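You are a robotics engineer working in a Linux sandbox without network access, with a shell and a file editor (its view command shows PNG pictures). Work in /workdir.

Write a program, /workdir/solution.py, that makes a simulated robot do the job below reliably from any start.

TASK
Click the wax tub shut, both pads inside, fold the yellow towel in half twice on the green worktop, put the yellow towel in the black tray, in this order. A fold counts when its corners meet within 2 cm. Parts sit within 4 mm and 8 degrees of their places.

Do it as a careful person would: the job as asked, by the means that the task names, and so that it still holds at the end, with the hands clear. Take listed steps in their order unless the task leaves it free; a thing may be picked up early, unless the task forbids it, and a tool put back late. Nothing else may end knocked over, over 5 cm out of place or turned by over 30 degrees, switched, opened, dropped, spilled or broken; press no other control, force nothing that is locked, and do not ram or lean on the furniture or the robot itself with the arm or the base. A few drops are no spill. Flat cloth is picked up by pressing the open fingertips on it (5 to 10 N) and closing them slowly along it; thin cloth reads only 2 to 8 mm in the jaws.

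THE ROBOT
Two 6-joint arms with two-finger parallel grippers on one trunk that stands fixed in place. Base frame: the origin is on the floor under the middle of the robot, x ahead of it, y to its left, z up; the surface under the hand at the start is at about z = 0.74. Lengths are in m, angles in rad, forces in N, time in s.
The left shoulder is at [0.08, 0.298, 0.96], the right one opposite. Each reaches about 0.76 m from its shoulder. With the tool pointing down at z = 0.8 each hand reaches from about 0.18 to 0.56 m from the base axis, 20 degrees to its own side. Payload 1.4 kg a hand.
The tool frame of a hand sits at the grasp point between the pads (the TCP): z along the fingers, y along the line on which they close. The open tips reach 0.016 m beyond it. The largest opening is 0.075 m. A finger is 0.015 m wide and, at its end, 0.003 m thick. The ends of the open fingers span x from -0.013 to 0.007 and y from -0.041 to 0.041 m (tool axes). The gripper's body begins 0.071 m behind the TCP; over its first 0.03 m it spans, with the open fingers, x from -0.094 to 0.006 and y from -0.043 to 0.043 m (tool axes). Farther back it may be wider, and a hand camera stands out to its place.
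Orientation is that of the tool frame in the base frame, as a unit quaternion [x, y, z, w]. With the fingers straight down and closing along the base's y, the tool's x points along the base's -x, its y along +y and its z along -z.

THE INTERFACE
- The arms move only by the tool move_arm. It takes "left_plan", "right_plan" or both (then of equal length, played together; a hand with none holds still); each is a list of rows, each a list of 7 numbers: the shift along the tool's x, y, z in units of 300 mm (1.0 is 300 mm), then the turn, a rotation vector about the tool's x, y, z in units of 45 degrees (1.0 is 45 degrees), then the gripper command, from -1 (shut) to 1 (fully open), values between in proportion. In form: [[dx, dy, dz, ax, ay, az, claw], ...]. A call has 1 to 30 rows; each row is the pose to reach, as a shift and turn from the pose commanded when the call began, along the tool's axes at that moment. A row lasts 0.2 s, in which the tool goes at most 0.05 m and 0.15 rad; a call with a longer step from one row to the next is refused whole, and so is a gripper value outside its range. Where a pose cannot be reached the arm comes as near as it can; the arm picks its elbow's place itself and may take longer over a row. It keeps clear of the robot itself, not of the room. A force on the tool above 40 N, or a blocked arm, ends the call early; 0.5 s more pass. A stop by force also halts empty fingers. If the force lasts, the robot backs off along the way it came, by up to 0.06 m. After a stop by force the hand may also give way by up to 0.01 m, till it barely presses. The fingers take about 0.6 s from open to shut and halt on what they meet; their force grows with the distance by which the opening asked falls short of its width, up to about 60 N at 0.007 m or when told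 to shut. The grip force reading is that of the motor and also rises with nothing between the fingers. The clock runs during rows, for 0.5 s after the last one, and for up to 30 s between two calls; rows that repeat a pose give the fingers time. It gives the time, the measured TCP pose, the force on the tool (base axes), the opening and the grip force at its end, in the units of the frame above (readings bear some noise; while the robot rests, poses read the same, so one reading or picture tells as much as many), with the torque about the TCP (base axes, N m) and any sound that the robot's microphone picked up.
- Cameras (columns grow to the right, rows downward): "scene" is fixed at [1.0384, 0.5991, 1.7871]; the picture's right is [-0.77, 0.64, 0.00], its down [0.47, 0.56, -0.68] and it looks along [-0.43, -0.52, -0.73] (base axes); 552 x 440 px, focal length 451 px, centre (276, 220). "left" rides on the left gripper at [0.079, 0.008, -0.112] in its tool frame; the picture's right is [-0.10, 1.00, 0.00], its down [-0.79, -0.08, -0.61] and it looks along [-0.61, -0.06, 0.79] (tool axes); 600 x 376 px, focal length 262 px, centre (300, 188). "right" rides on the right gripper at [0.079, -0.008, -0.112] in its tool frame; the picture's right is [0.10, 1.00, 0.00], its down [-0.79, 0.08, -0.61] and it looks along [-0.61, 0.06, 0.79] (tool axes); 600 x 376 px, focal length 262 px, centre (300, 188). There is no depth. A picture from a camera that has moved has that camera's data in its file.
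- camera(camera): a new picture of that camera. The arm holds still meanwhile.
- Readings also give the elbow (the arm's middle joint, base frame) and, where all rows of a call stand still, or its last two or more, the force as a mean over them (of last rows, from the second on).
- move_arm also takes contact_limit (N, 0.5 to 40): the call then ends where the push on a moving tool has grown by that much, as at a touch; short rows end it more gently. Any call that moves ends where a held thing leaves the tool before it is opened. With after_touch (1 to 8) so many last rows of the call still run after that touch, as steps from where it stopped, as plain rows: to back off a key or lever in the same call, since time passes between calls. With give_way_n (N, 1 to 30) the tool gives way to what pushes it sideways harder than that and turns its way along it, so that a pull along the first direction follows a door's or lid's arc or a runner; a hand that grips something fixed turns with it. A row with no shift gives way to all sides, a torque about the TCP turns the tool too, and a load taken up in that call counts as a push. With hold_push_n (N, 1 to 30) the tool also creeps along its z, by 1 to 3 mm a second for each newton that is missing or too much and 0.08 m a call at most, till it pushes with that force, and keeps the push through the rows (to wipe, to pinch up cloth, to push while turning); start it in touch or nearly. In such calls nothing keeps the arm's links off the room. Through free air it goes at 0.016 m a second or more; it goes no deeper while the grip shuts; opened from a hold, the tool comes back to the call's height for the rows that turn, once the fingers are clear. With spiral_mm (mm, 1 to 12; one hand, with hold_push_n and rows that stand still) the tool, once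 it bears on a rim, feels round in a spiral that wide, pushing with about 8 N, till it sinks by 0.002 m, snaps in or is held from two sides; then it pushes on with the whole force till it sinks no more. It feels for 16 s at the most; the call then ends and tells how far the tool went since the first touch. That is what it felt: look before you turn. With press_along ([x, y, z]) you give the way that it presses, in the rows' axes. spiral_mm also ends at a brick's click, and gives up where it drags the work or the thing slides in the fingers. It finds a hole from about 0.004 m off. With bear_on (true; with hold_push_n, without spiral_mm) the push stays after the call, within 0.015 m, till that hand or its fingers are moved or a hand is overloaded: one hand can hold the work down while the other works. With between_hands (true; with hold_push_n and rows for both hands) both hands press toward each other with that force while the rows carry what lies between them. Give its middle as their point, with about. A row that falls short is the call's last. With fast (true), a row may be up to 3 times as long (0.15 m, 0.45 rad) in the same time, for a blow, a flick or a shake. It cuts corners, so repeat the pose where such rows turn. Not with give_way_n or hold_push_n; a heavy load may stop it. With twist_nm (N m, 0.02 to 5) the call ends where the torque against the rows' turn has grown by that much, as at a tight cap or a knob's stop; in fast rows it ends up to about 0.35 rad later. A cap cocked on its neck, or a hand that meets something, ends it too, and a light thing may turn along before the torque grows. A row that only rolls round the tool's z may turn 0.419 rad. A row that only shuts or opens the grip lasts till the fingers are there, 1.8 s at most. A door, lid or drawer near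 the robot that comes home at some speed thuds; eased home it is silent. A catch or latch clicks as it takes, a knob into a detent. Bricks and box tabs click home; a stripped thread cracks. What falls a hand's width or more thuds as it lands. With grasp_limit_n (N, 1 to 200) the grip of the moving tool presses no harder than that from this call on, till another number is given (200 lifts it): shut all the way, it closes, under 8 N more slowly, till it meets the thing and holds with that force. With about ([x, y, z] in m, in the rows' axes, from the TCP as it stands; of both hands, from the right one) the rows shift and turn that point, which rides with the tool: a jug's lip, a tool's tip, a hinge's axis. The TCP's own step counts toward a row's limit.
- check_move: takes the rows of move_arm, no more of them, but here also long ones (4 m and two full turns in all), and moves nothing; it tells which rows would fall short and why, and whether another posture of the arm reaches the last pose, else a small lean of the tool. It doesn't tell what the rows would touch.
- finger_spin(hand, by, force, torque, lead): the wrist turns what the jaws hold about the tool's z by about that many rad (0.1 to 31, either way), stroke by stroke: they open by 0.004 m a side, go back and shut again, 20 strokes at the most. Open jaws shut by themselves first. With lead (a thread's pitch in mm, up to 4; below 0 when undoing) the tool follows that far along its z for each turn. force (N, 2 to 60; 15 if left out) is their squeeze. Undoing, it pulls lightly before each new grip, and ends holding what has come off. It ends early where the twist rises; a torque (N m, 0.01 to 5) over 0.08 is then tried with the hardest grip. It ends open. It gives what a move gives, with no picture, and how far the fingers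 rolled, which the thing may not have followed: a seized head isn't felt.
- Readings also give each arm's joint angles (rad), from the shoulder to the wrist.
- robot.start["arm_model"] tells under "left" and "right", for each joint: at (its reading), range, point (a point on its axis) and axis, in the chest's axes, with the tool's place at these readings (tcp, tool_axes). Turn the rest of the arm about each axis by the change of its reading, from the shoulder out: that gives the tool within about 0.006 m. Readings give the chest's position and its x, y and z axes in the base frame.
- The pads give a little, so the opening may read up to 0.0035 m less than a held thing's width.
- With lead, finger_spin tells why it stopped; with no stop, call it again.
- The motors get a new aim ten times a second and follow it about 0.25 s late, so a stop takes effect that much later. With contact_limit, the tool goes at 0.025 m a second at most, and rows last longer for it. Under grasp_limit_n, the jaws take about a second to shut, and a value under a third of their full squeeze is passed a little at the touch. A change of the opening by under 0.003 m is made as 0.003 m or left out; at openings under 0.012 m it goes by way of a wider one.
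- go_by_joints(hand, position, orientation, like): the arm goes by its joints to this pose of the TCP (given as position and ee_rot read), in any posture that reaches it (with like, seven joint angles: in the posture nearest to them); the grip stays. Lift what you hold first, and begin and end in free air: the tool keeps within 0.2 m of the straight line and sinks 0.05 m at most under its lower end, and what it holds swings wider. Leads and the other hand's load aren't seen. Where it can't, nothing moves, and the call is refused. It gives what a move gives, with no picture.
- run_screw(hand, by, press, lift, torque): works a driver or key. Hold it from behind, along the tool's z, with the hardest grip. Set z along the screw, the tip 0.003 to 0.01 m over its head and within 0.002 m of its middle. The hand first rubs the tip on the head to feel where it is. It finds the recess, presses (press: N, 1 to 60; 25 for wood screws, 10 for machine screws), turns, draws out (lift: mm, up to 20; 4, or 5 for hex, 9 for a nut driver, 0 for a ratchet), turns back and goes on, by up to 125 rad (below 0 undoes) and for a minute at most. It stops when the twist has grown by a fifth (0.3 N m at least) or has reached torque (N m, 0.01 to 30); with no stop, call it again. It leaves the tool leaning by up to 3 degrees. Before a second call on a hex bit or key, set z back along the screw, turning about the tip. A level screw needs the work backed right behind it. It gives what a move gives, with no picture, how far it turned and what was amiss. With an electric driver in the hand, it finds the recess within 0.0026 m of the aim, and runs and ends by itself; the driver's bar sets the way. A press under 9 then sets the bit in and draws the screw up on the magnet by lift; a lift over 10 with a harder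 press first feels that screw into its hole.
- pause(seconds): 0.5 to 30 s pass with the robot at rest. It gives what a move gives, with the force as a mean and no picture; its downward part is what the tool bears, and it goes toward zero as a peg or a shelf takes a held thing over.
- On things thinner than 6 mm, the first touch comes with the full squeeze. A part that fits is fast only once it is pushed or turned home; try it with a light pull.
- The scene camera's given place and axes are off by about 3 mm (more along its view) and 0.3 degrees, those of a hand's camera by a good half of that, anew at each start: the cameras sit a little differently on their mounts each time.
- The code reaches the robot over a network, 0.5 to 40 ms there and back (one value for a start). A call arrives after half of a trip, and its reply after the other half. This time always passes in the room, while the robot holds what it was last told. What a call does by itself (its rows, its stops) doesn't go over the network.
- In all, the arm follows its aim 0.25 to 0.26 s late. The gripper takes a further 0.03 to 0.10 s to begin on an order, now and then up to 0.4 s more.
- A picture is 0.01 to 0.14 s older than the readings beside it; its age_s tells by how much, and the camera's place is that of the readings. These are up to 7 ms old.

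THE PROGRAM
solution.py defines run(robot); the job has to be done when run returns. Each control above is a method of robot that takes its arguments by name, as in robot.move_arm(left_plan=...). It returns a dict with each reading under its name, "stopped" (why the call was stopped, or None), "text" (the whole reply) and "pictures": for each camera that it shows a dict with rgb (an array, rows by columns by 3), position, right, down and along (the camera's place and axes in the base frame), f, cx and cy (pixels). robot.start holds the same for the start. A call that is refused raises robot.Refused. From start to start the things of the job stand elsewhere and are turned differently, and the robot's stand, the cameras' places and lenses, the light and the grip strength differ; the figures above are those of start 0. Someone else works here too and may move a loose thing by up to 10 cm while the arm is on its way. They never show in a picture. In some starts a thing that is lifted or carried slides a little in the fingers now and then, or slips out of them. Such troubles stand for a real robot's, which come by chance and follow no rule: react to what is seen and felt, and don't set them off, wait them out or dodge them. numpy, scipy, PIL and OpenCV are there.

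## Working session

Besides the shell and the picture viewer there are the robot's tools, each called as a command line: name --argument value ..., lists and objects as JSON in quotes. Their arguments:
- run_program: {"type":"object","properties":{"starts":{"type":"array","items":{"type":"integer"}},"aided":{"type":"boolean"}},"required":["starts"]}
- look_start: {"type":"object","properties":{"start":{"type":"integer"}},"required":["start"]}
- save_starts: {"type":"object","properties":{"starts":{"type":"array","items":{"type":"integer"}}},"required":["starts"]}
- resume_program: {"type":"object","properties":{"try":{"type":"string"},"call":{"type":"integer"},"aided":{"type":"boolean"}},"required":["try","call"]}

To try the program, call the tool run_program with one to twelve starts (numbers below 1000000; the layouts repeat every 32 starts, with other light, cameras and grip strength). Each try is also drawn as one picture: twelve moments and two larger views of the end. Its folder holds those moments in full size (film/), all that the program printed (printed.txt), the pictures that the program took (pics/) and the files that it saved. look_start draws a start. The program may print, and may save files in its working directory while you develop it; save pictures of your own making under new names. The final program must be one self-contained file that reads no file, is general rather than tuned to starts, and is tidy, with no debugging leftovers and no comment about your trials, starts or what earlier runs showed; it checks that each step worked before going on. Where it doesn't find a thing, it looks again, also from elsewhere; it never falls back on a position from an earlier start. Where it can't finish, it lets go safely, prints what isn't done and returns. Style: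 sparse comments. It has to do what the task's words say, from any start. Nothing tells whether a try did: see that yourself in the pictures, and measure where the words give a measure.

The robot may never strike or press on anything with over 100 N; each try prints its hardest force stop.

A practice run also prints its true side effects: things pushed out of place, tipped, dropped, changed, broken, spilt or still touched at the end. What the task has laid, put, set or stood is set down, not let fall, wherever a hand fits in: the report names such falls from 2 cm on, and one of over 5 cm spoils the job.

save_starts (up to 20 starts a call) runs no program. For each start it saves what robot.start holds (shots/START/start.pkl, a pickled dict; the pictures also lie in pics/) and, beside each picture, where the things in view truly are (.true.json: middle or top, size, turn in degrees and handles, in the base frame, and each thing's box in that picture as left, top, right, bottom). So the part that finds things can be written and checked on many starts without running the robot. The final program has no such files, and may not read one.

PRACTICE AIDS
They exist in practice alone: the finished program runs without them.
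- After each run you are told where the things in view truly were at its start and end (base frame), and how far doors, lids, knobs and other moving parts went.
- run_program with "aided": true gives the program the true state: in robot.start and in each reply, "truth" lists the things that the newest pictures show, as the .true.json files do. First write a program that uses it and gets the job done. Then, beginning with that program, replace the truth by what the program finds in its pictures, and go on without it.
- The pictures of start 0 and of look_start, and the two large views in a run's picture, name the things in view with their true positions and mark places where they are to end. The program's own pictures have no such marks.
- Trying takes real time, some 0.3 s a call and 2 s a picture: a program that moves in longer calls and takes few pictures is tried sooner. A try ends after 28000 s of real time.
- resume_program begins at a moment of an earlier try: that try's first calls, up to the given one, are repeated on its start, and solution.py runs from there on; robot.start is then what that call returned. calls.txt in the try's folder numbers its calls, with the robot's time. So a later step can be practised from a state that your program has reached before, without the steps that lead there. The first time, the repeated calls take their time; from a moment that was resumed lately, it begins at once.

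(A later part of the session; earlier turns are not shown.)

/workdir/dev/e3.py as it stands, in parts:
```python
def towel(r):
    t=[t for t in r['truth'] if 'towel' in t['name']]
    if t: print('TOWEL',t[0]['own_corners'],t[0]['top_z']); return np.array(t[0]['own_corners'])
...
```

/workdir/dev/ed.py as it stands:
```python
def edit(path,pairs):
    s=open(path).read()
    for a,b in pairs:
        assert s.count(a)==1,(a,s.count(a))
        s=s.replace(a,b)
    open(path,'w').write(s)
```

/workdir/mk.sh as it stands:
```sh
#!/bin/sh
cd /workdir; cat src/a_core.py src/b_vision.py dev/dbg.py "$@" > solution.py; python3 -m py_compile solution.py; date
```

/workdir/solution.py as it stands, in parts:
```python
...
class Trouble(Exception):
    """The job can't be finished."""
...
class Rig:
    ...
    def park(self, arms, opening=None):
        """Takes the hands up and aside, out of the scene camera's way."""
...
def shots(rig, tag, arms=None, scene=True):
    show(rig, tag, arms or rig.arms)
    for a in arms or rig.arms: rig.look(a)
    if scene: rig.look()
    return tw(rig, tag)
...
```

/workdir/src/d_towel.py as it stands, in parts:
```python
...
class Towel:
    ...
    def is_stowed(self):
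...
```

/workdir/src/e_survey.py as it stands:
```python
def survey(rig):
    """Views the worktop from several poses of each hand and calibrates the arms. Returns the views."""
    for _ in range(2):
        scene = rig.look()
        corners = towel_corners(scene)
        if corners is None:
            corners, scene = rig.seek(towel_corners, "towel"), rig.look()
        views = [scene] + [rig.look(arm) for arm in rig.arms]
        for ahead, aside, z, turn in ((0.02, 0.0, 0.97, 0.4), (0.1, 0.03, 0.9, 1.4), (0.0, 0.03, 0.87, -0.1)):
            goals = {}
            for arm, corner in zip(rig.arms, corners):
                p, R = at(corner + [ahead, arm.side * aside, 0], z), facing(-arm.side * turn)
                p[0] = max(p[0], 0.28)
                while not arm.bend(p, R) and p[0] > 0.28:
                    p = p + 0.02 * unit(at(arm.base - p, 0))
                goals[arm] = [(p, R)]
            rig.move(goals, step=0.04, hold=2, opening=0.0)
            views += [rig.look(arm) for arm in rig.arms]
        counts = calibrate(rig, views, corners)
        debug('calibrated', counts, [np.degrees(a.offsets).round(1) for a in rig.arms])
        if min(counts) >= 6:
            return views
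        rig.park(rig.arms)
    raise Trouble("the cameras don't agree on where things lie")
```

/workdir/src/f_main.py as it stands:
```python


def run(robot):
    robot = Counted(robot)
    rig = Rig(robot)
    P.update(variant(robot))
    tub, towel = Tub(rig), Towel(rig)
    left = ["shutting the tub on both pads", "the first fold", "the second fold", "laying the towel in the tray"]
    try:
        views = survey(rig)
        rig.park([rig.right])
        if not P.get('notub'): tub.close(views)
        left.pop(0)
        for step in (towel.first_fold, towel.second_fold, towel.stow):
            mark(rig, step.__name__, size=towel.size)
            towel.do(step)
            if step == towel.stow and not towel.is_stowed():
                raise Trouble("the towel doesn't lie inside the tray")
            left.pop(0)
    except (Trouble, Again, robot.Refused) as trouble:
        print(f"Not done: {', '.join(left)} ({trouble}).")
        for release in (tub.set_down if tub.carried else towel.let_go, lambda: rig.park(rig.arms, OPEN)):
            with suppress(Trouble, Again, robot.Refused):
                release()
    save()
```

```bash
cd /workdir && cat src/d_towel.py; cat dev/dbg.py
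```

```text
class Hold:
    """A hand's hold on an edge of the cloth; inward leads from that edge across the cloth."""

    def __init__(self, arm, edge, inward, yaw, bite, tilt=0.0):
        self.arm, self.edge, self.inward, self.yaw = arm, edge, inward, yaw
        self.opening, self.tilt, self.pitch = bite + 0.006, tilt, 0.0
        self.grip, self.target, self.radius = None, None, None

    def facing(self, tilt):
        return rot(np.cross(way(self.yaw), UP) * self.pitch) @ facing(self.yaw, tilt, heading(self.inward))

    def pose(self, p):
        toward = heading(self.inward) if self.inward[0] > 0.7 else self.arm.bearing(p)
        return p, self.arm.leaning(p, self.facing(self.tilt), toward)

    def suit(self, places):
        """Leans the hand forward, for the whole of the hold, till it gets to these places at their tilts."""
        for self.pitch in np.radians(np.arange(0, 25, 4)):
            if all(self.arm.bend(p, self.facing(tilt)) > 0.8 for p, tilt in places):
                break

    def over(self, height):
        """The pose with the outer fingertip so high above the worktop, just outside the edge."""
        jaws = self.inward * np.cos(self.tilt) + UP * np.sin(self.tilt)
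        return self.pose(at(self.edge - self.inward * 0.006, TABLE + height) + jaws * self.opening / 2)

    def arc(self, half, degrees):
        """A pose on the arc round the place where the fold is to lie."""
        angle = np.radians(degrees)
        hinge = at(self.target - self.inward * half, TABLE)
        return self.pose(hinge + self.radius * (self.inward * np.cos(angle) + UP * np.sin(angle)))


class Towel:
    """Both hands fold the near edge onto the far one; the right folds the strip and draws it into the tray."""

    def __init__(self, rig):
        self.rig = rig
        self.size = None
        self.holds = []

    def find(self, layers):
        """The towel's corners, if it lies flat in so many layers."""
        def corners_in(view):
            corners = towel_corners(view, TABLE + 0.004 * layers)
            if corners is None:
                return None
            sides = np.linalg.norm(corners - np.roll(corners, -1, 0), axis=1)
            size = sides[1:].mean() if layers == 1 else self.size
            expected = size / np.array([1 + (layers > 2), 1 + (layers > 1)] * 2)
            debug('find', mm(corners[:, :2]).tolist(), mm(sides - expected))
            tw(self.rig)
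            if size > 0.2 and np.all(np.abs(sides - expected - 0.004 * layers) < 0.032 + 0.002 * layers):
                self.size = size
                return corners

        return self.rig.seek(corners_in, "towel, flat and square,")

    def approach(self, holds, locate):
        """Comes down over the edges; locate(hold, view) tells where a hand's edge really is."""
        rig = self.rig
        for height in (0.08, 0.045, 0.045, 0.045):
            rig.move({h.arm: [h.over(height)] for h in holds}, opening=holds[0].opening, hold=2)
            shifts = []
            for hold in holds:
                edge = locate(hold, rig.look(hold.arm))
                debug('approach', hold.arm.name, mm(hold.edge), edge is not None and mm(edge))
                if edge is None or norm(edge[:2] - hold.edge[:2]) > 0.04:
                    raise Again("the towel isn't where it was seen")
                shifts.append(norm(edge[:2] - hold.edge[:2]))
                hold.edge = edge
            if height < 0.05 and max(shifts) < 0.009:
                return
        raise Again("the towel's edge can't be made out")

    def pinch(self, holds, layers):
        """Sets one finger on the cloth and the other on the worktop beside it, presses, shuts them slowly and lifts."""
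        rig, arms, height = self.rig, [hold.arm for hold in holds], 0.016 + 0.004 * layers
        rig.move({h.arm: [h.over(height)] for h in holds}, step=0.012)
        rig.settle({h.arm: h.over(height)[0] for h in holds}, across=0.0015, height=0.005)
        rig.move({h.arm: [h.over(-0.002)] for h in holds}, step=0.005)
        if any(arm.p[2] > TABLE + 0.025 for arm in arms):
            raise Again("a finger has landed on something")
        self.holds = holds
        for hold in holds:
            hold.grip = hold.arm.p
        for _ in range(4):
            rig.play({arm: [(rig.bearing_on(arm, -7 * UP), arm.opening)] * 2 for arm in arms})
            show(rig, 'pressed', arms)
            # The jaws take no step under 3 mm without opening first.
            plans, steps = {}, min(16 if holds[0].tilt else 8, int(min(arm.opening for arm in arms) / 0.0033))
            for hold, arm in zip(holds, arms):
                # A tilted hand has to sink as it shuts, to keep its outer finger down.
                sink = np.linalg.pinv(arm.fk(arm.q)[2]) @ np.r_[-UP * np.sin(hold.tilt) * arm.opening / 2, 0, 0, 0]
                plans[arm] = [(arm.sent + sink * t, arm.opening * (1 - t)) for t in np.arange(1, steps + 1) / steps]
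            if not rig.play(plans, grasp_limit_n=200) or any(arm.width < 0.012 for arm in arms):
                break
            for arm in arms:
                arm.opening = arm.width
        rig.grip(arms, 0.0, rows=1)
        show(rig, 'shut', arms)
        self.carry({arm: [(at(arm.p, TABLE + 0.04), arm.R)] for arm in arms}, step=0.012)
        shots(rig, 'lift', arms, False)
        if any(arm.width < 0.0026 * layers - 0.0008 + 0.0006 * (layers == 2) for arm in arms):
            raise Again("the jaws hold too few layers")

    def carry(self, paths, step=0.02, hold=1):
        """Moves with the cloth in hand."""
        for _ in range(3):
            stop = self.rig.move(paths, step=step, hold=hold)
            if any(arm.width < 0.0012 for arm in paths):
                raise Again("the towel has slipped")
            if not stop:
                return
            paths = {arm: path[-1:] for arm, path in paths.items()}
        raise Again("the hand is held up")

    def let_go(self):
        """Lowers what the hands hold, opens them and lifts them clear."""
        rig, holds, self.holds = self.rig, self.holds, []
        if holds:
            rig.move({h.arm: [h.pose(at(h.arm.p, TABLE + 0.02))] for h in holds}, step=0.012, contact_limit=12)
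            rig.grip([h.arm for h in holds], holds[0].opening, rows=2)
            rig.move({h.arm: [h.pose(at(h.arm.p, TABLE + 0.1))] for h in holds})

    def corner(self, arm, guess, normals):
        """A corner that lies on the worktop and its edges' normals, as the scene camera or else the hand sees them."""
        for camera in (None, arm):
            found = find_corner(self.rig.look(camera).towel_border(guess[2]), guess, normals, 0.12, 0.05)
            if found:
                return found
        raise Again("a far corner can't be seen")

    def overhang(self, hold, layers):
        """How far the held edge would lie beyond the opposite one, reckoned from where the fold is; None if that is hidden."""
        probe = hold.target + way(hold.yaw) * 0.04
        for camera in (hold.arm, None):
            view, half = self.rig.look(camera), 0.07 if camera or layers > 1 else 0.15
            far = rounded_edge(view, probe, hold.inward, 0.0025 * layers, half, 0.02)
            fold = rounded_edge(view, probe - hold.inward * self.size / 2, -hold.inward, 0.01 * layers - 0.003, half, 0.04)
            if far is not None and fold is not None:
                debug('overhang', hold.arm.name, [round(1000 * (self.size - 2 * (far - fold) @ hold.inward)), 'h' if camera else 's'], 'radius', mm(hold.radius))
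                return self.size - 2 * (far - fold) @ hold.inward
        return None

    def lay(self, holds, layers, low, high):
        """Lays the held edge on the opposite one, and lays it anew till its overhang is between low and high."""
        half, angles, aim = self.size / 2, (90, 65, 42, 22, 7 + 2 * layers), 0.7 * low + 0.3 * high
        for tries_left in range(5, -1, -1):
            self.carry({h.arm: [h.arc(half, angle) for angle in angles] for h in holds})
            overs = [self.overhang(hold, layers) for hold in holds]
            show(self.rig, 'laid', [h.arm for h in holds])
            tw(self.rig, 'laid')
            if not tries_left or all(over is None or low < over <= high for over in overs):
                return
            # A fold rolls on when it is pulled, but goes back only when it is lifted.
            too_far = any(over and over > high for over in overs)
            back = (25, 45, 75, 100, 65) if too_far else (25,)
            self.carry({h.arm: [h.arc(half, angle) for angle in back] for h in holds}, step=0.025, hold=0)
            for hold, over in zip(holds, overs):
                if over and over > high:
                    hold.radius -= np.clip(0.45 * (over - aim), 0.006, 0.016)
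                elif over and over <= low:
                    hold.radius += np.clip(0.7 * (aim - over), 0.005, 0.016)
            angles, low = angles[-3:], min(low, -0.003)

    def first_fold(self):
        rig, inset = self.rig, 0.015
        tray = rig.seek(find_tray, "tray")
        corners = self.find(1)
        scene, half = rig.look(), self.size / 2
        ahead, left = towel_axes(corners)
        holds = [Hold(arm, corner - left * arm.side * inset, ahead, heading(-left * arm.side), 0.03)
                 for arm, corner in zip(rig.arms, corners)]

        def near_corner(hold, view):
            side = left * hold.arm.side
            found = find_corner(view.towel_border(), hold.edge + side * inset, [-ahead, side], 0.1)
            return found and found[0] - side * inset

        self.approach(holds, near_corner)
        self.pinch(holds, 1)
        # The far edge is drawn within reach, as far as leaves the fold on the worktop and room beside tray and tub.
        far = max(0.49, worktop_edge(scene) + 0.028 + half * (1 + abs(left[0])))
        middle, apart = (holds[0].edge + holds[1].edge) / 2, (holds[0].grip - holds[1].grip) @ left + 0.004
        miss = ((holds[0].grip + holds[1].grip) / 2 - middle) @ left
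        middle = middle + ahead * (max(far - 0.25, 0.228 + half * abs(left[0])) - middle[0])
        shifts = [max(0.052 - beside(tray, middle + ahead * 0.17 - left * half), 0.0)]
        shifts += [(foot - middle) @ left - half - 0.05 for foot in find_round(scene, "tub")]
        debug('shifts', mm(shifts))
        middle = middle + left * np.clip(min(shifts), -0.02, 0.04)
        self.carry({h.arm: [h.pose(at(middle + left * h.arm.side * apart / 2, TABLE + 0.17))] for h in holds})
        for hold in holds:
            hold.target, hold.radius = at(hold.arm.p + ahead * 0.25, CLOTH), 0.139 + 0.006 * hold.arm.side
        self.carry({h.arm: [h.arc(half, 90)] for h in holds})
        ends = [self.corner(h.arm, h.target + left * h.arm.side * inset, [ahead, left * h.arm.side])[0] for h in holds]
        tw(rig, 'far')
        left = unit(ends[0] - ends[1])
        # The top layer's right corner is to fall a little short: inside the second fold it gains on the outer one.
        slack = np.clip(self.size - norm(corners[0] - corners[1]), 0, 0.016)
        middle = (ends[0] + ends[1]) / 2 + left * (0.012 - 0.45 * slack + miss)
        for hold in holds:
            hold.target = middle + left * hold.arm.side * apart / 2
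            hold.inward, hold.yaw = np.cross(left, UP), heading(-left * hold.arm.side)
        self.lay(holds, 1, -0.006, 0.015)
        self.holds = []
        rig.grip(rig.arms, 0.035, rows=2)
        # The open fingers comb the rolled-up edge flat.
        rig.move({h.arm: [h.pose(at(h.arm.p + h.inward * 0.045, TABLE + 0.027))] for h in holds}, step=0.012)
        rig.move({h.arm: [h.pose(at(h.arm.p - h.inward * 0.04, TABLE + 0.1))] for h in holds})
        shots(rig, 'FOLD1', None, False)

    def take_side(self, hold, back, layers, tray):
        """Takes hold of the right edge, so far back from its far corner."""
        rig, left, ahead = self.rig, hold.inward, way(hold.yaw)
        room = beside(tray, hold.edge)
        debug('room', mm(room))
        if room < 0.028:
            p, R = hold.pose(at(hold.edge + left * 0.08, TABLE + 0.0025 * layers - 0.005))
            rig.slide(hold.arm, p, R, left * (0.045 - min(room, 0.028)), 0.05)
            raise Again("the towel lies too close to the tray")

        def locate(hold, view):
            top = TABLE + 0.0055 * layers
            rim = edge_line(view.towel_border(top), at(hold.edge + ahead * back + left * 0.08, top), ahead)
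            edge = edge_line(view.towel_border(TABLE + 0.003 * layers), hold.edge, -left, 0.05)
            return edge and edge[0] + ahead * ((rim[0] - edge[0]) @ ahead - back if rim else 0)

        self.approach([hold], locate)
        self.pinch([hold], layers)

    def second_fold(self):
        rig, arm, half = self.rig, self.rig.right, self.size / 2
        tray, back = rig.seek(find_tray, "tray"), half / 2 - 0.007
        corners = self.find(2)
        ahead, left = towel_axes(corners)
        hold = Hold(arm, corners[2] - ahead * back, left, heading(ahead), 0.048, 0.13)
        # The left edge is drawn within reach, as far as leaves the fold clear of the tray.
        target = corners[3] - ahead * back - left * 0.02
        while norm((target - arm.base)[:2]) > 0.42 and beside(tray, target) > half + 0.075:
            target = target - left * 0.005
        top, lean = at(target - left * 0.255, TABLE + 0.16), -0.2
        hold.suit([(hold.edge, hold.tilt), (top, 0), (top + left * 0.09, 0), (target - left * 0.04 + UP * 0.02, lean)])
        debug('pitch', np.degrees(hold.pitch))
        self.take_side(hold, back, 2, tray)
        hold.tilt, hold.target, hold.radius = 0.0, target, 0.14
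        rise = at(max(hold.edge, top, key=lambda p: p @ left), TABLE + 0.12)
        self.carry({arm: [hold.pose(rise), hold.pose(top), hold.arc(half, 100)]})
        corner, normals = self.corner(arm, at(target + ahead * back, TABLE + 0.008), [left, ahead])
        tw(rig, 'far')
        back += np.clip((corners[2] - hold.grip) @ ahead - back, -0.02, 0.02)
        left = unit(left + normals[0])
        ahead = np.cross(left, UP)
        hold.target, hold.inward, hold.yaw, hold.tilt = corner - ahead * (back + 0.002), left, heading(ahead), lean
        self.lay([hold], 2, 0.001, 0.022)
        debug('lean', np.degrees(np.arcsin(arm.R[:, 2] @ hold.inward)))
        self.holds = []
        rig.grip([arm], 0.055, rows=2)
        rig.move({arm: [hold.pose(arm.p + left * 0.01 + UP * 0.03), hold.pose(at(arm.p - left * 0.02, TABLE + 0.12))]}, step=0.015)
        shots(rig, 'FOLD2', [arm], True)

    def stow(self):
        """Takes the stack by its fold; the free edges trail over the tray's rim, so that none of them turns under."""
        rig, arm, back = self.rig, self.rig.right, self.size / 4
        tray = rig.seek(find_tray, "tray")
        corners = self.find(4)
        ahead, left = towel_axes(corners)
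        hold = Hold(arm, (corners[1] + corners[2]) / 2, left, heading(ahead), 0.058, 0.26)

        def way_in(middle, turn):
            return [middle + way(turn + np.pi / 2) * across + UP * height for across, height in
                    ((0.125, 0.08), (0.05, 0.085), (-0.005, 0.085), (-0.028, 0.07), (-0.042, 0.035))]

        hold.suit([(p, hold.tilt) for p in [hold.edge] + way_in(*tray)])
        self.take_side(hold, back, 4, tray)
        self.carry({arm: [hold.pose(at(hold.edge + left * 0.02, TABLE + 0.08))]}, step=0.012)
        for part in (slice(0, 3), slice(3, 5)):
            view = rig.look()
            if not shows_tray(view, tray):
                tray = find_tray(view) or tray
            hold.yaw, hold.inward = tray[1], way(tray[1] + np.pi / 2)
            self.carry({arm: [hold.pose(p) for p in way_in(*tray)[part]]}, step=0.015)
            shots(rig, 'mid' if part.start else 'over', [arm], False)
        self.holds = []
        rig.grip([arm], 0.04, rows=4)
        rig.move({arm: [hold.pose(at(arm.p, TABLE + 0.14))]}, step=0.015)
        shots(rig, 'STOWED', [arm], True)

    def is_stowed(self):
        rig = self.rig
        middle, turn = rig.seek(find_tray, "tray")
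        view = rig.look()
        v, u = np.nonzero(view.towel_mask())
        places = (view.place(np.c_[u, v], TABLE + 0.025) - middle) @ np.array([way(turn), way(turn + np.pi / 2)]).T
        debug('stowed', len(places) and mm(np.percentile(places, [1, 99], axis=0)).tolist())
        return len(places) > 300 and np.mean(np.abs(places).max(1) < TRAY / 2) > 0.97

    def do(self, step):
        for tries_left in (3, 2, 1, 0):
            try:
                return step()
            except Again as again:
                debug('AGAIN', again)
                self.let_go()
                if not tries_left:
                    raise Trouble(again) from again


import pickle, time
np.set_printoptions(precision=4, suppress=True, linewidth=200)
LOG = []
RIG = []
def mm(v): return np.round(np.asarray(v) * 1000, 1)
def debug(*a):
    with open('debug.txt', 'a') as f: print('%6.1f' % (RIG[0].reply['clock'] if RIG else 0), *a, file=f)
_take, _look, _play = Rig.take, Rig.look, Rig.play
def take(self, reply):
    RIG[:] = [self]
    _take(self, reply)
    self.truth = reply.get('truth')
    LOG.append(('move', {k: v for k, v in reply.items() if k != 'pictures'}))
    if reply['stopped']: debug('STOP', reply['stopped'])
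    extra = [l for l in reply['text'].split('\n') if not l.startswith(('left_', 'right_', 'clock', 'chest', 'left joints', 'right joints', 'stopped', 'stops so far'))]
    if extra: debug('TEXT', extra)
def play(self, plans, **o):
    q0 = {a.name: a.motor for a in plans}
    r = _play(self, plans, **o)
    LOG.append(('play', {a.name: dict(q0=q0[a.name], cmd=np.array([x[0] for x in p]), q=a.motor, force=a.force) for a, p in plans.items()}, r))
    return r
def look(self, arm=None):
    name = arm.name if arm else 'scene'
    r = self.robot.camera(camera=name)
    self.truth = r.get('truth')
    v = View(r['pictures'][name], arm, self.scene_fix)
    LOG.append(('pic', name, r['pictures'][name], dict(p=v.p, R=v.R, hand=arm and (arm.p, arm.R, arm.width), fix=[(a.offsets, a.shift) for a in self.arms], scene_fix=self.scene_fix), r.get('truth'), self.reply['clock']))
    return v
Rig.take, Rig.look, Rig.play = take, look, play
def truth(rig, name):
    return [t for t in getattr(rig, 'truth', None) or [] if t['name'] == name]
def true_foot(rig, kind, near):
    T = truth(rig, {'pad': 'wax pad', 'tub': 'wax tub', 'lid': 'tub lid'}[kind])
    if not T: return ''
    t = min(T, key=lambda t: norm(np.array(t['centre']) - near))
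    return 'TRUE %s tilt %s' % (mm([*t['centre'][:2], t['foot_top_z'][0]]), t['tilt'])
def show(rig, tag='', arms=None):
    s = tag
    for a in arms or rig.arms[:1]:
        s += ' | %s tip %s F %s w %.1f g %.0f' % (a.name[0], mm(a.p), a.force.round(1), a.width * 1000, rig.reply[a.name + '_grip_force'])
    debug(s)
def tw(rig, tag=''):
    t = truth(rig, 'yellow towel')
    if t:
        C = np.array(t[0]['own_corners']); debug('   TOWEL', tag, (C * 1000).round().astype(int).tolist(), t[0]['top_z'], t[0]['lies_open']); return C
def save():
    pickle.dump(LOG, open('log.pkl', 'wb'))

LAYOUTS = [[0.304, 0.104, 0.693, -0.206], [0.344, 0.162, 0.754, -0.119], [0.322, 0.102, 0.712, -0.206], [0.281, -0.003, 0.699, -0.273], [0.281, 0.003, 0.673, -0.303], [0.25, 0.155, 0.652, -0.137], [0.381, 0.1, 0.781, -0.196], [0.272, 0.014, 0.674, -0.278], [0.32, 0.005, 0.708, -0.306], [0.3, 0.155, 0.704, -0.135], [0.315, 0.097, 0.684, -0.236], [0.306, 0.124, 0.7, -0.179], [0.289, 0.209, 0.671, -0.109], [0.38, 0.248, 0.725, -0.111], [0.256, 0.057, 0.663, -0.228], [0.287, -0.008, 0.699, -0.286], [0.258, 0.206, 0.635, -0.119], [0.351, 0.201, 0.728, -0.124], [0.271, 0.052, 0.661, -0.257], [0.394, 0.059, 0.796, -0.234], [0.264, 0.123, 0.653, -0.187], [0.256, 0.098, 0.659, -0.193], [0.233, 0.148, 0.631, -0.151], [0.313, 0.134, 0.731, -0.135], [0.25, 0.113, 0.647, -0.186], [0.319, 0.12, 0.715, -0.181], [0.254, 0.202, 0.652, -0.095], [0.297, -0.015, 0.724, -0.269], [0.223, 0.053, 0.649, -0.204], [0.27, 0.229, 0.666, -0.072], [0.264, 0.147, 0.664, -0.148], [0.361, 0.144, 0.757, -0.157]]
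def which(robot):
    C = towel_corners(View(robot.start['pictures']['scene']))
    return int(np.argmin(np.linalg.norm(np.array(LAYOUTS) - np.r_[C[0, :2], C[2, :2]], axis=1)))
class Counted:
    def __init__(self, robot, n=0): self.r, self.n, self.start, self.Refused = robot, n, robot.start, robot.Refused
    def __getattr__(self, name):
        def call(**k):
            self.n += name != 'check_move'
            return getattr(self.r, name)(**k)
        return call
def mark(rig, name, **state):
    robot, rig.robot = rig.robot, None
    pickle.dump(dict(n=robot.n, rig={k: v for k, v in rig.__dict__.items() if k not in ('left', 'right', 'arms')}, arms=[a.__dict__ for a in rig.arms], state=state), open('state_%s.pkl' % name, 'wb'))
    rig.robot = robot
    debug('MARK', name, robot.n)
def restore(robot, path):
    S = pickle.load(open(path, 'rb'))
    rig = Rig.__new__(Rig); rig.__dict__.update(S['rig'])
    rig.arms = rig.left, rig.right = Arm.__new__(Arm), Arm.__new__(Arm)
    for a, d in zip(rig.arms, S['arms']): a.__dict__.update(d)
    rig.robot = Counted(robot, S['n']); RIG[:] = [rig]
    return rig, S['state']
def shots(rig, tag, arms=None, scene=True):
    show(rig, tag, arms or rig.arms)
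    for a in arms or rig.arms: rig.look(a)
    if scene: rig.look()
    return tw(rig, tag)
P = {}
def variant(robot=None, key=None):
    D = eval(open('/workdir/dev/variants.txt').read())
    v = dict(D.get('all', {}), **D.get(which(robot) if key is None else key, {}))
    debug('VARIANT', v)
    return v
def restore_any(robot):
    import glob
    for path in sorted(glob.glob('/workdir/runs/*/state_*.pkl'))[::-1]:
        r = pickle.load(open(path, 'rb'))['rig']['reply']
        if abs(r['clock'] - robot.start['clock']) < 0.35 and norm(np.array(r['right_position']) - robot.start['right_position']) < 0.002:
            rig, state = restore(robot, path)
            debug('RESTORED', path)
            return rig, path
    raise RuntimeError('no state')
```

```bash
cd /workdir && python3 - <<'EOF'
exec(open('dev/ed.py').read())
edit('src/e_survey.py', [("        if min(counts) >= 6:\n            return views\n", "        if min(counts) >= 6:\n            rig.park([rig.right])\n            return views\n")])
edit('src/f_main.py', [("        rig.park([rig.right])\n", ""), ("""            if step == towel.stow and not towel.is_stowed():
                raise Trouble("the towel doesn't lie inside the tray")
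""", "")])
edit('src/d_towel.py', [("        shots(rig, 'STOWED', [arm], True)\n", "        shots(rig, 'STOWED', [arm], True)\n        if not self.is_stowed():\n            raise Trouble(\"the towel doesn't lie inside the tray\")\n")])
EOF
cat > final.py <<'EOF'
import re, sys
parts = ['a_core', 'b_vision', 'c_tub', 'd_towel', 'e_survey', 'g_final']
text = ''.join(open(f'/workdir/src/{p}.py').read() for p in parts)
lines = [l for l in text.split('\n') if not re.match(r'\s*(debug|show|shots|tw)\(', l)]
text = re.sub(r'\n{4,}', '\n\n\n', '\n'.join(lines))
open(sys.argv[1] if len(sys.argv) > 1 else '/workdir/solution.py', 'w').write(text)
EOF
mv final.py dev/final.py; python3 dev/final.py /tmp/sol.py; python3 -m py_compile /tmp/sol.py; python3 -m pyflakes /tmp/sol.py 2>&1 | head; wc /tmp/sol.py
./mk.sh src/c_tub.py src/d_towel.py src/e_survey.py src/f_main.py; cat dev/c.sh
```

```text
python3.13: No module named pyflakes
 1351  8556 66741 /tmp/sol.py
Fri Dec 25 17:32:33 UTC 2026
python3 /workdir/dev/cr.py $1 | grep -v VARIANT | sed 's/ top 0[.0-9]*//; s/ D@\[[^]]*\]//; s/ lean-[0-9]*//'; date
```

run_program --starts '[172,173,174,175,176,177,178,179,180,181,165,166]' --aided true

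```text
start 172: the program ran to its end; ended at 225 s after 211 calls; force stops 0; side effects: none; picture: runs/059_start172/film.png
truly, at the start (base frame, m): wax tub middle [0.291, 0.423, 0.772], turned 179.0 degrees; wax pad middle [0.339, 0.567, 0.748], turned 116.0 degrees; wax pad middle [0.33, 0.327, 0.748], turned -132.0 degrees; tub lid middle [0.546, 0.355, 0.747], turned 164.0 degrees; yellow towel middle [0.479, 0.054, 0.744], its own corners [[0.289, 0.209, 0.744], [0.315, -0.134, 0.743], [0.671, -0.109, 0.745], [0.641, 0.245, 0.744]], 98% lying open; green worktop top [0.552, 0.05, 0.74], turned -90.0 degrees; black tray top [0.41, -0.3, 0.744], turned -90.0 degrees; black tray middle [0.41, -0.3, 0.76], turned -90.0 degrees
truly, at the end (base frame, m): wax tub middle [0.29, 0.422, 0.772], turned 179.0 degrees; tub lid middle [0.29, 0.422, 0.799], turned -174.0 degrees; yellow towel middle [0.422, -0.298, 0.756], its own corners [[0.513, -0.209, 0.753], [0.509, -0.217, 0.758], [0.499, -0.227, 0.766], [0.514, -0.208, 0.747]], 27% lying open; green worktop top [0.552, 0.05, 0.74], turned -90.0 degrees; black tray top [0.41, -0.3, 0.744], turned -90.0 degrees; black tray middle [0.41, -0.3, 0.76], turned -90.0 degrees

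start 173: the program ran to its end; ended at 208 s after 193 calls; force stops 0; side effects: none; picture: runs/059_start173/film.png
truly, at the start (base frame, m): wax tub middle [0.321, 0.298, 0.772], turned 103.0 degrees; wax pad middle [0.533, 0.477, 0.748], turned 91.0 degrees; wax pad middle [0.515, 0.34, 0.748], turned 45.0 degrees; tub lid middle [0.343, 0.492, 0.747], turned -7.0 degrees; yellow towel middle [0.552, 0.073, 0.744], its own corners [[0.38, 0.248, 0.744], [0.368, -0.095, 0.743], [0.725, -0.111, 0.745], [0.734, 0.245, 0.744]], 98% lying open; green worktop top [0.602, 0.05, 0.74], turned -90.0 degrees; black tray top [0.46, -0.3, 0.744], turned -90.0 degrees; black tray middle [0.46, -0.3, 0.76], turned -90.0 degrees
truly, at the end (base frame, m): wax tub middle [0.32, 0.299, 0.772], turned 103.0 degrees; tub lid middle [0.32, 0.299, 0.799], turned -42.0 degrees; yellow towel middle [0.47, -0.304, 0.756], its own corners [[0.56, -0.223, 0.752], [0.56, -0.217, 0.758], [0.556, -0.232, 0.765], [0.558, -0.221, 0.747]], 25% lying open; green worktop top [0.602, 0.05, 0.74], turned -90.0 degrees; black tray top [0.46, -0.3, 0.744], turned -90.0 degrees; black tray middle [0.46, -0.3, 0.76], turned -90.0 degrees

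start 174: the program ran to its end; ended at 244 s after 215 calls; force stops 0; side effects: none; picture: runs/059_start174/film.png
truly, at the start (base frame, m): wax tub middle [0.494, 0.206, 0.772], turned 133.0 degrees; wax pad middle [0.29, 0.193, 0.748], turned 155.0 degrees; wax pad middle [0.461, 0.355, 0.748], turned -132.0 degrees; tub lid middle [0.321, 0.313, 0.747], turned 43.0 degrees; yellow towel middle [0.458, -0.081, 0.744], its own corners [[0.256, 0.057, 0.744], [0.31, -0.281, 0.743], [0.663, -0.228, 0.745], [0.604, 0.123, 0.744]], 98% lying open; green worktop top [0.552, -0.1, 0.74], turned -90.0 degrees; black tray top [0.41, -0.45, 0.744], turned -90.0 degrees
truly, at the end (base frame, m): wax tub middle [0.495, 0.207, 0.772], turned 133.0 degrees; tub lid middle [0.495, 0.207, 0.799], turned 28.0 degrees; yellow towel middle [0.418, -0.457, 0.756], its own corners [[0.503, -0.372, 0.752], [0.507, -0.367, 0.756], [0.503, -0.38, 0.765], [0.507, -0.377, 0.747]], 26% lying open; green worktop top [0.552, -0.1, 0.74], turned -90.0 degrees; black tray top [0.41, -0.45, 0.744], turned -90.0 degrees; black tray middle [0.41, -0.45, 0.76], turned -90.0 degrees

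start 175: the program ran to its end; ended at 219 s after 213 calls; force stops 0; side effects: none; picture: runs/059_start175/film.png
truly, at the start (base frame, m): wax tub middle [0.274, 0.189, 0.772], turned -72.0 degrees; wax pad middle [0.563, 0.268, 0.748], turned 122.0 degrees; wax pad middle [0.241, 0.109, 0.748], turned -9.0 degrees; tub lid middle [0.316, 0.079, 0.747], turned -176.0 degrees; yellow towel middle [0.492, -0.143, 0.744], its own corners [[0.287, -0.008, 0.744], [0.347, -0.346, 0.743], [0.699, -0.286, 0.745], [0.634, 0.064, 0.744]], 98% lying open; green worktop top [0.502, -0.15, 0.74], turned -90.0 degrees; black tray top [0.36, -0.5, 0.744], turned -90.0 degrees; black tray middle [0.36, -0.5, 0.76], turned -90.0 degrees
truly, at the end (base frame, m): wax tub middle [0.273, 0.189, 0.772], turned -72.0 degrees; tub lid middle [0.273, 0.189, 0.799], turned -162.0 degrees; yellow towel middle [0.37, -0.497, 0.756], its own corners [[0.459, -0.413, 0.753], [0.452, -0.405, 0.753], [0.45, -0.418, 0.765], [0.461, -0.415, 0.747]], 26% lying open; green worktop top [0.502, -0.15, 0.74], turned -90.0 degrees; black tray top [0.36, -0.5, 0.744], turned -90.0 degrees; black tray middle [0.36, -0.5, 0.76], turned -90.0 degrees; red tray middle [0.26, 0.76, 0.753], turned -90.0 degrees

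start 176: the program ran to its end; ended at 228 s after 209 calls; force stops 0; side effects: none; picture: runs/059_start176/film.png
truly, at the start (base frame, m): wax tub middle [0.318, 0.327, 0.772], turned 90.0 degrees; wax pad middle [0.619, 0.377, 0.748], turned 49.0 degrees; wax pad middle [0.52, 0.328, 0.748], turned 89.0 degrees; tub lid middle [0.348, 0.503, 0.747], turned -145.0 degrees; yellow towel middle [0.446, 0.048, 0.744], its own corners [[0.258, 0.206, 0.744], [0.278, -0.137, 0.743], [0.635, -0.119, 0.745], [0.611, 0.236, 0.744]], 97% lying open; green worktop top [0.552, 0.0, 0.74], turned -90.0 degrees; black tray top [0.41, -0.35, 0.744], turned -90.0 degrees; black tray middle [0.41, -0.35, 0.76], turned -90.0 degrees
truly, at the end (base frame, m): wax tub middle [0.317, 0.328, 0.772], turned 90.0 degrees; tub lid middle [0.317, 0.328, 0.799], turned -175.0 degrees; yellow towel middle [0.412, -0.347, 0.756], its own corners [[0.499, -0.262, 0.753], [0.497, -0.259, 0.758], [0.5, -0.273, 0.764], [0.5, -0.262, 0.747]], 25% lying open; green worktop top [0.552, 0.0, 0.74], turned -90.0 degrees; black tray top [0.41, -0.35, 0.744], turned -90.0 degrees; black tray middle [0.41, -0.35, 0.76], turned -90.0 degrees

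start 177: the program ran to its end; ended at 219 s after 196 calls; force stops 0; side effects: none; picture: runs/059_start177/film.png
truly, at the start (base frame, m): wax tub middle [0.53, 0.262, 0.772], turned 104.0 degrees; wax pad middle [0.428, 0.327, 0.748], turned 67.0 degrees; wax pad middle [0.315, 0.404, 0.748], turned 23.0 degrees; tub lid middle [0.322, 0.304, 0.747], turned -85.0 degrees; yellow towel middle [0.539, 0.043, 0.744], its own corners [[0.351, 0.201, 0.744], [0.371, -0.142, 0.743], [0.728, -0.124, 0.745], [0.704, 0.231, 0.744]], 98% lying open; green worktop top [0.602, 0.0, 0.74], turned -90.0 degrees; black tray top [0.46, -0.35, 0.744], turned -90.0 degrees; black tray middle [0.46, -0.35, 0.76], turned -90.0 degrees
truly, at the end (base frame, m): wax tub middle [0.532, 0.261, 0.772], turned 103.0 degrees; tub lid middle [0.532, 0.261, 0.799], turned -26.0 degrees; yellow towel middle [0.474, -0.348, 0.756], its own corners [[0.567, -0.267, 0.752], [0.565, -0.268, 0.758], [0.566, -0.283, 0.764], [0.565, -0.268, 0.747]], 25% lying open; green worktop top [0.602, 0.0, 0.74], turned -90.0 degrees; black tray top [0.46, -0.35, 0.744], turned -90.0 degrees; black tray middle [0.46, -0.35, 0.76], turned -90.0 degrees

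start 178: the program ran to its end; ended at 226 s after 204 calls; force stops 0; side effects: none; picture: runs/059_start178/film.png
truly, at the start (base frame, m): wax tub middle [0.49, 0.23, 0.772], turned 114.0 degrees; wax pad middle [0.279, 0.173, 0.748], turned 61.0 degrees; wax pad middle [0.478, 0.42, 0.748], turned 56.0 degrees; tub lid middle [0.282, 0.287, 0.747], turned -72.0 degrees; yellow towel middle [0.465, -0.098, 0.744], its own corners [[0.271, 0.052, 0.744], [0.305, -0.29, 0.743], [0.661, -0.257, 0.745], [0.622, 0.097, 0.744]], 98% lying open; green worktop top [0.552, -0.1, 0.74], turned -90.0 degrees; black tray top [0.41, -0.45, 0.744], turned -90.0 degrees
truly, at the end (base frame, m): wax tub middle [0.436, 0.24, 0.772], turned 108.0 degrees; tub lid middle [0.436, 0.24, 0.799], turned -78.0 degrees; yellow towel middle [0.412, -0.449, 0.756], its own corners [[0.495, -0.366, 0.752], [0.501, -0.361, 0.755], [0.501, -0.373, 0.765], [0.496, -0.365, 0.747]], 26% lying open; green worktop top [0.552, -0.1, 0.74], turned -90.0 degrees; black tray top [0.41, -0.45, 0.744], turned -90.0 degrees; black tray middle [0.41, -0.45, 0.76], turned -90.0 degrees

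start 179: the program ran to its end; ended at 242 s after 218 calls; force stops 0; side effects: none; picture: runs/059_start179/film.png
truly, at the start (base frame, m): wax tub middle [0.488, 0.405, 0.772], turned 141.0 degrees; wax pad middle [0.659, 0.239, 0.748], turned 0.0 degrees; wax pad middle [0.575, 0.167, 0.748], turned 83.0 degrees; tub lid middle [0.394, 0.114, 0.747], turned 21.0 degrees; yellow towel middle [0.594, -0.083, 0.744], its own corners [[0.394, 0.059, 0.744], [0.442, -0.281, 0.743], [0.796, -0.234, 0.745], [0.744, 0.118, 0.744]], 98% lying open; green worktop top [0.652, -0.1, 0.74], turned -90.0 degrees; black tray top [0.51, -0.45, 0.744], turned -90.0 degrees
truly, at the end (base frame, m): wax tub middle [0.486, 0.405, 0.772], turned 142.0 degrees; tub lid middle [0.486, 0.405, 0.799], turned 64.0 degrees; yellow towel middle [0.515, -0.452, 0.756], its own corners [[0.607, -0.377, 0.753], [0.598, -0.358, 0.753], [0.601, -0.372, 0.763], [0.603, -0.374, 0.747]], 26% lying open; green worktop top [0.652, -0.1, 0.74], turned -90.0 degrees; black tray top [0.51, -0.45, 0.744], turned -90.0 degrees; black tray middle [0.51, -0.45, 0.76], turned -90.0 degrees

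start 180: the program ran to its end; ended at 216 s after 212 calls; force stops 0; side effects: none; picture: runs/059_start180/film.png
truly, at the start (base frame, m): wax tub middle [0.353, 0.288, 0.772], turned -43.0 degrees; wax pad middle [0.306, 0.179, 0.748], turned -144.0 degrees; wax pad middle [0.528, 0.341, 0.748], turned 2.0 degrees; tub lid middle [0.339, 0.379, 0.747], turned -93.0 degrees; yellow towel middle [0.458, -0.028, 0.744], its own corners [[0.264, 0.123, 0.744], [0.298, -0.219, 0.743], [0.653, -0.187, 0.745], [0.616, 0.166, 0.744]], 97% lying open; green worktop top [0.552, -0.05, 0.74], turned -90.0 degrees; black tray top [0.41, -0.4, 0.744], turned -90.0 degrees; black tray middle [0.41, -0.4, 0.76], turned -90.0 degrees
truly, at the end (base frame, m): wax tub middle [0.272, 0.261, 0.772], turned -44.0 degrees; tub lid middle [0.272, 0.261, 0.799], turned -119.0 degrees; yellow towel middle [0.413, -0.397, 0.756], its own corners [[0.503, -0.315, 0.753], [0.501, -0.308, 0.758], [0.504, -0.325, 0.764], [0.501, -0.316, 0.747]], 25% lying open; green worktop top [0.552, -0.05, 0.74], turned -90.0 degrees; black tray top [0.41, -0.4, 0.744], turned -90.0 degrees; black tray middle [0.41, -0.4, 0.76], turned -90.0 degrees

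start 181: the program ran to its end; ended at 237 s after 225 calls; force stops 0; side effects: none; picture: runs/059_start181/film.png
truly, at the start (base frame, m): wax tub middle [0.29, 0.226, 0.772], turned -106.0 degrees; wax pad middle [0.328, 0.371, 0.748], turned -167.0 degrees; wax pad middle [0.63, 0.326, 0.748], turned -173.0 degrees; tub lid middle [0.398, 0.267, 0.747], turned -28.0 degrees; yellow towel middle [0.456, -0.043, 0.744], its own corners [[0.255, 0.098, 0.744], [0.305, -0.241, 0.743], [0.659, -0.193, 0.745], [0.605, 0.159, 0.744]], 98% lying open; green worktop top [0.552, -0.05, 0.74], turned -90.0 degrees; black tray top [0.41, -0.4, 0.744], turned -90.0 degrees; black tray middle [0.41, -0.4, 0.76], turned -90.0 degrees
truly, at the end (base frame, m): wax tub middle [0.294, 0.225, 0.772], turned -107.0 degrees; tub lid middle [0.294, 0.225, 0.799], turned -40.0 degrees; yellow towel middle [0.418, -0.398, 0.757], its own corners [[0.51, -0.323, 0.752], [0.508, -0.314, 0.757], [0.509, -0.329, 0.764], [0.508, -0.312, 0.747]], 25% lying open; green worktop top [0.552, -0.05, 0.74], turned -90.0 degrees; black tray top [0.41, -0.4, 0.744], turned -90.0 degrees; black tray middle [0.41, -0.4, 0.76], turned -90.0 degrees

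start 165: the program ran to its end; ended at 257 s after 237 calls; force stops 0; side effects: none; picture: runs/059_start165/film.png
truly, at the start (base frame, m): wax tub middle [0.343, 0.304, 0.772], turned -173.0 degrees; wax pad middle [0.528, 0.32, 0.748], turned 60.0 degrees; wax pad middle [0.434, 0.446, 0.748], turned -103.0 degrees; tub lid middle [0.209, 0.316, 0.747], turned -86.0 degrees; yellow towel middle [0.45, 0.013, 0.744], its own corners [[0.25, 0.155, 0.744], [0.299, -0.185, 0.743], [0.652, -0.137, 0.745], [0.599, 0.214, 0.744]], 98% lying open; green worktop top [0.502, 0.0, 0.74], turned -90.0 degrees; black tray top [0.36, -0.35, 0.744], turned -90.0 degrees; black tray middle [0.36, -0.35, 0.76], turned -90.0 degrees
truly, at the end (base frame, m): wax tub middle [0.345, 0.306, 0.772], turned -173.0 degrees; tub lid middle [0.345, 0.306, 0.799], turned -92.0 degrees; yellow towel middle [0.362, -0.355, 0.756], its own corners [[0.444, -0.275, 0.752], [0.454, -0.272, 0.751], [0.453, -0.283, 0.764], [0.447, -0.275, 0.747]], 26% lying open; green worktop top [0.502, 0.0, 0.74], turned -90.0 degrees; black tray top [0.36, -0.35, 0.744], turned -90.0 degrees; black tray middle [0.36, -0.35, 0.76], turned -90.0 degrees

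start 166: the program ran to its end; ended at 241 s after 215 calls; force stops 0; side effects: none; picture: runs/059_start166/film.png
truly, at the start (base frame, m): wax tub middle [0.393, 0.368, 0.772], turned -162.0 degrees; wax pad middle [0.691, 0.274, 0.748], turned 167.0 degrees; wax pad middle [0.41, 0.271, 0.748], turned 81.0 degrees; tub lid middle [0.443, 0.183, 0.747], turned 58.0 degrees; yellow towel middle [0.58, -0.044, 0.744], its own corners [[0.381, 0.1, 0.744], [0.426, -0.24, 0.743], [0.781, -0.196, 0.745], [0.731, 0.156, 0.744]], 98% lying open; green worktop top [0.652, -0.05, 0.74], turned -90.0 degrees; black tray top [0.51, -0.4, 0.744], turned -90.0 degrees
truly, at the end (base frame, m): wax tub middle [0.469, 0.323, 0.772], turned -163.0 degrees; tub lid middle [0.469, 0.323, 0.799], turned 78.0 degrees; yellow towel middle [0.515, -0.408, 0.756], its own corners [[0.602, -0.325, 0.752], [0.601, -0.32, 0.758], [0.606, -0.337, 0.764], [0.603, -0.324, 0.747]], 26% lying open; green worktop top [0.652, -0.05, 0.74], turned -90.0 degrees; black tray top [0.51, -0.4, 0.744], turned -90.0 degrees; black tray middle [0.51, -0.4, 0.76], turned -90.0 degrees
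```

```bash
cd /workdir && sh dev/c.sh 059; cat runs/059_*/printed.txt | sort | uniq -c
```

```text
== 059_start165
   101.3 AGAIN the lid needs another grip
   FOLD1 max 15 A-D [-6 4 6] B-C [ 5 14 13] w3.8/3.2 l-4@145 r-2@133
   FOLD2 max 13 A[-7 4 3] B[-1 10 2] C[-6 -2 18] pitch8 w8.3 r38@140 r8@126
  STOWED max 12 A[-3 0 5] B[7 3 4] C[ 6 -8 17] w12.0
== 059_start166
   64.8 AGAIN the pad needs another grip
   FOLD1 max  9 A-D [-4 -2 6] B-C [ 0 9 10] w3.8/3.5 l1@145 r0@133
   FOLD2 max 16 A[-4 -1 6] B[-16 4 11] C[-10 -11 18] pitch0 w5.8 r4@140
  STOWED max 18 A[-1 -1 5] B[-2 4 11] C[ 3 -13 17] w13.3
== 059_start172
   FOLD1 max 23 A-D [-1 -1 6] B-C [14 18 8] w3.0/3.6 l2@145 r16@133 l0@145 r10@126
   FOLD2 max 31 A[-1 0 6] B[-21 2 10] C[-30 -6 18] pitch20 w6.3 r27@140 r11@131
  STOWED max 24 A[-1 -1 6] B[-5 -9 11] C[-15 -19 19] w11.8
== 059_start173
   FOLD1 max 17 A-D [ 2 -5 5] B-C [12 12 10] w3.4/3.4 l3@145 r6@133
   FOLD2 max 17 A[ 2 -4 5] B[-4 6 9] C[-15 -7 19] pitch12 w6.5 r17@140
  STOWED max 16 A[ 2 -2 5] B[ 2 4 11] C[ -2 -11 18] w13.7
== 059_start174
   FOLD1 max 20 A-D [-4 4 6] B-C [ 7 19 8] w3.9/3.0 l0@145 r2@133
   FOLD2 max 11 A[-4 5 5] B[-1 11 9] C[-8 4 19] pitch0 w6.3 r14@140
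   200.9 AGAIN the jaws hold too few layers
  STOWED max 14 A[-4 5 5] B[ 0 10 9] C[-4 -3 18] w9.3 w11.4
== 059_start175
   FOLD1 max 19 A-D [-3 3 6] B-C [ 9 17 10] w5.5/2.3 l6@145 r3@133
   FOLD2 max 25 A[-4 2 4] B[-16 9 6] C[-24 -5 18] pitch0 w6.6 r27@140 r8@131
  STOWED max 13 A[-2 2 6] B[-9 10 6] C[-11 -3 18] w13.7
== 059_start176
   55.0 AGAIN the pad needs another grip
   FOLD1 max 10 A-D [-5 2 13] B-C [-1 10 13] w5.0/3.7 l-2@145 r-2@133
   FOLD2 max 13 A[-3 2 5] B[-10 5 9] C[-9 -8 16] pitch8 w7.1 r10@140
  STOWED max 14 A[-1 0 6] B[-3 3 11] C[ 0 -11 17] w13.3
== 059_start177
   FOLD1 max  8 A-D [1 2 8] B-C [-1 8 12] w4.8/5.0 l3@145 r10@133
   FOLD2 max 16 A[1 1 6] B[-3 1 12] C[ -2 -15 19] pitch4 w8.9 r25@140 r17@132
  STOWED max 16 A[2 1 5] B[ 0 0 11] C[ 1 -15 17] w11.5
== 059_start178
   FOLD1 max 11 A-D [-2 -2 6] B-C [ 4 10 14] w3.6/3.6 l2@145 r5@133
   FOLD2 max 11 A[-3 -1 5] B[1 4 8] C[-2 -7 19] pitch0 w7.4 r43@140 r13@124
  STOWED max 12 A[-1 -1 5] B[5 4 8] C[ 5 -8 18] w13.2
== 059_start179
   30.1 AGAIN the pad needs another grip
   72.4 AGAIN the pad has moved
   FOLD1 max  5 A-D [-1 1 14] B-C [-2 5 12] w3.9/3.9 l0@145 r6@133
   FOLD2 max 21 A[3 0 6] B[-11 16 6] C[-7 0 17] pitch4 w7.4 r17@140
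  STOWED max 21 A[ 4 -3 6] B[-5 16 6] C[-2 2 16] w12.9
== 059_start180
   FOLD1 max  8 A-D [-2 2 13] B-C [1 8 7] w4.2/2.9 l-2@145 r7@133
   FOLD2 max 16 A[0 2 6] B[-7 8 9] C[-5 -8 18] pitch0 w7.4 r24@140 r3@132
  STOWED max 17 A[2 1 6] B[ 0 8 11] C[ 3 -9 17] w13.1
== 059_start181
   57.2 AGAIN the pad needs another grip
   FOLD1 max 11 A-D [0 1 6] B-C [ 2 11 11] w4.2/3.6 l0@145 r3@133
   FOLD2 max 13 A[0 1 5] B[-5 12 8] C[-8 2 17] pitch4 w6.2 r14@140
  STOWED max 17 A[ 2 -11 5] B[ 0 -2 10] C[ 1 -17 17] w11.2
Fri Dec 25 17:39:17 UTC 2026
```

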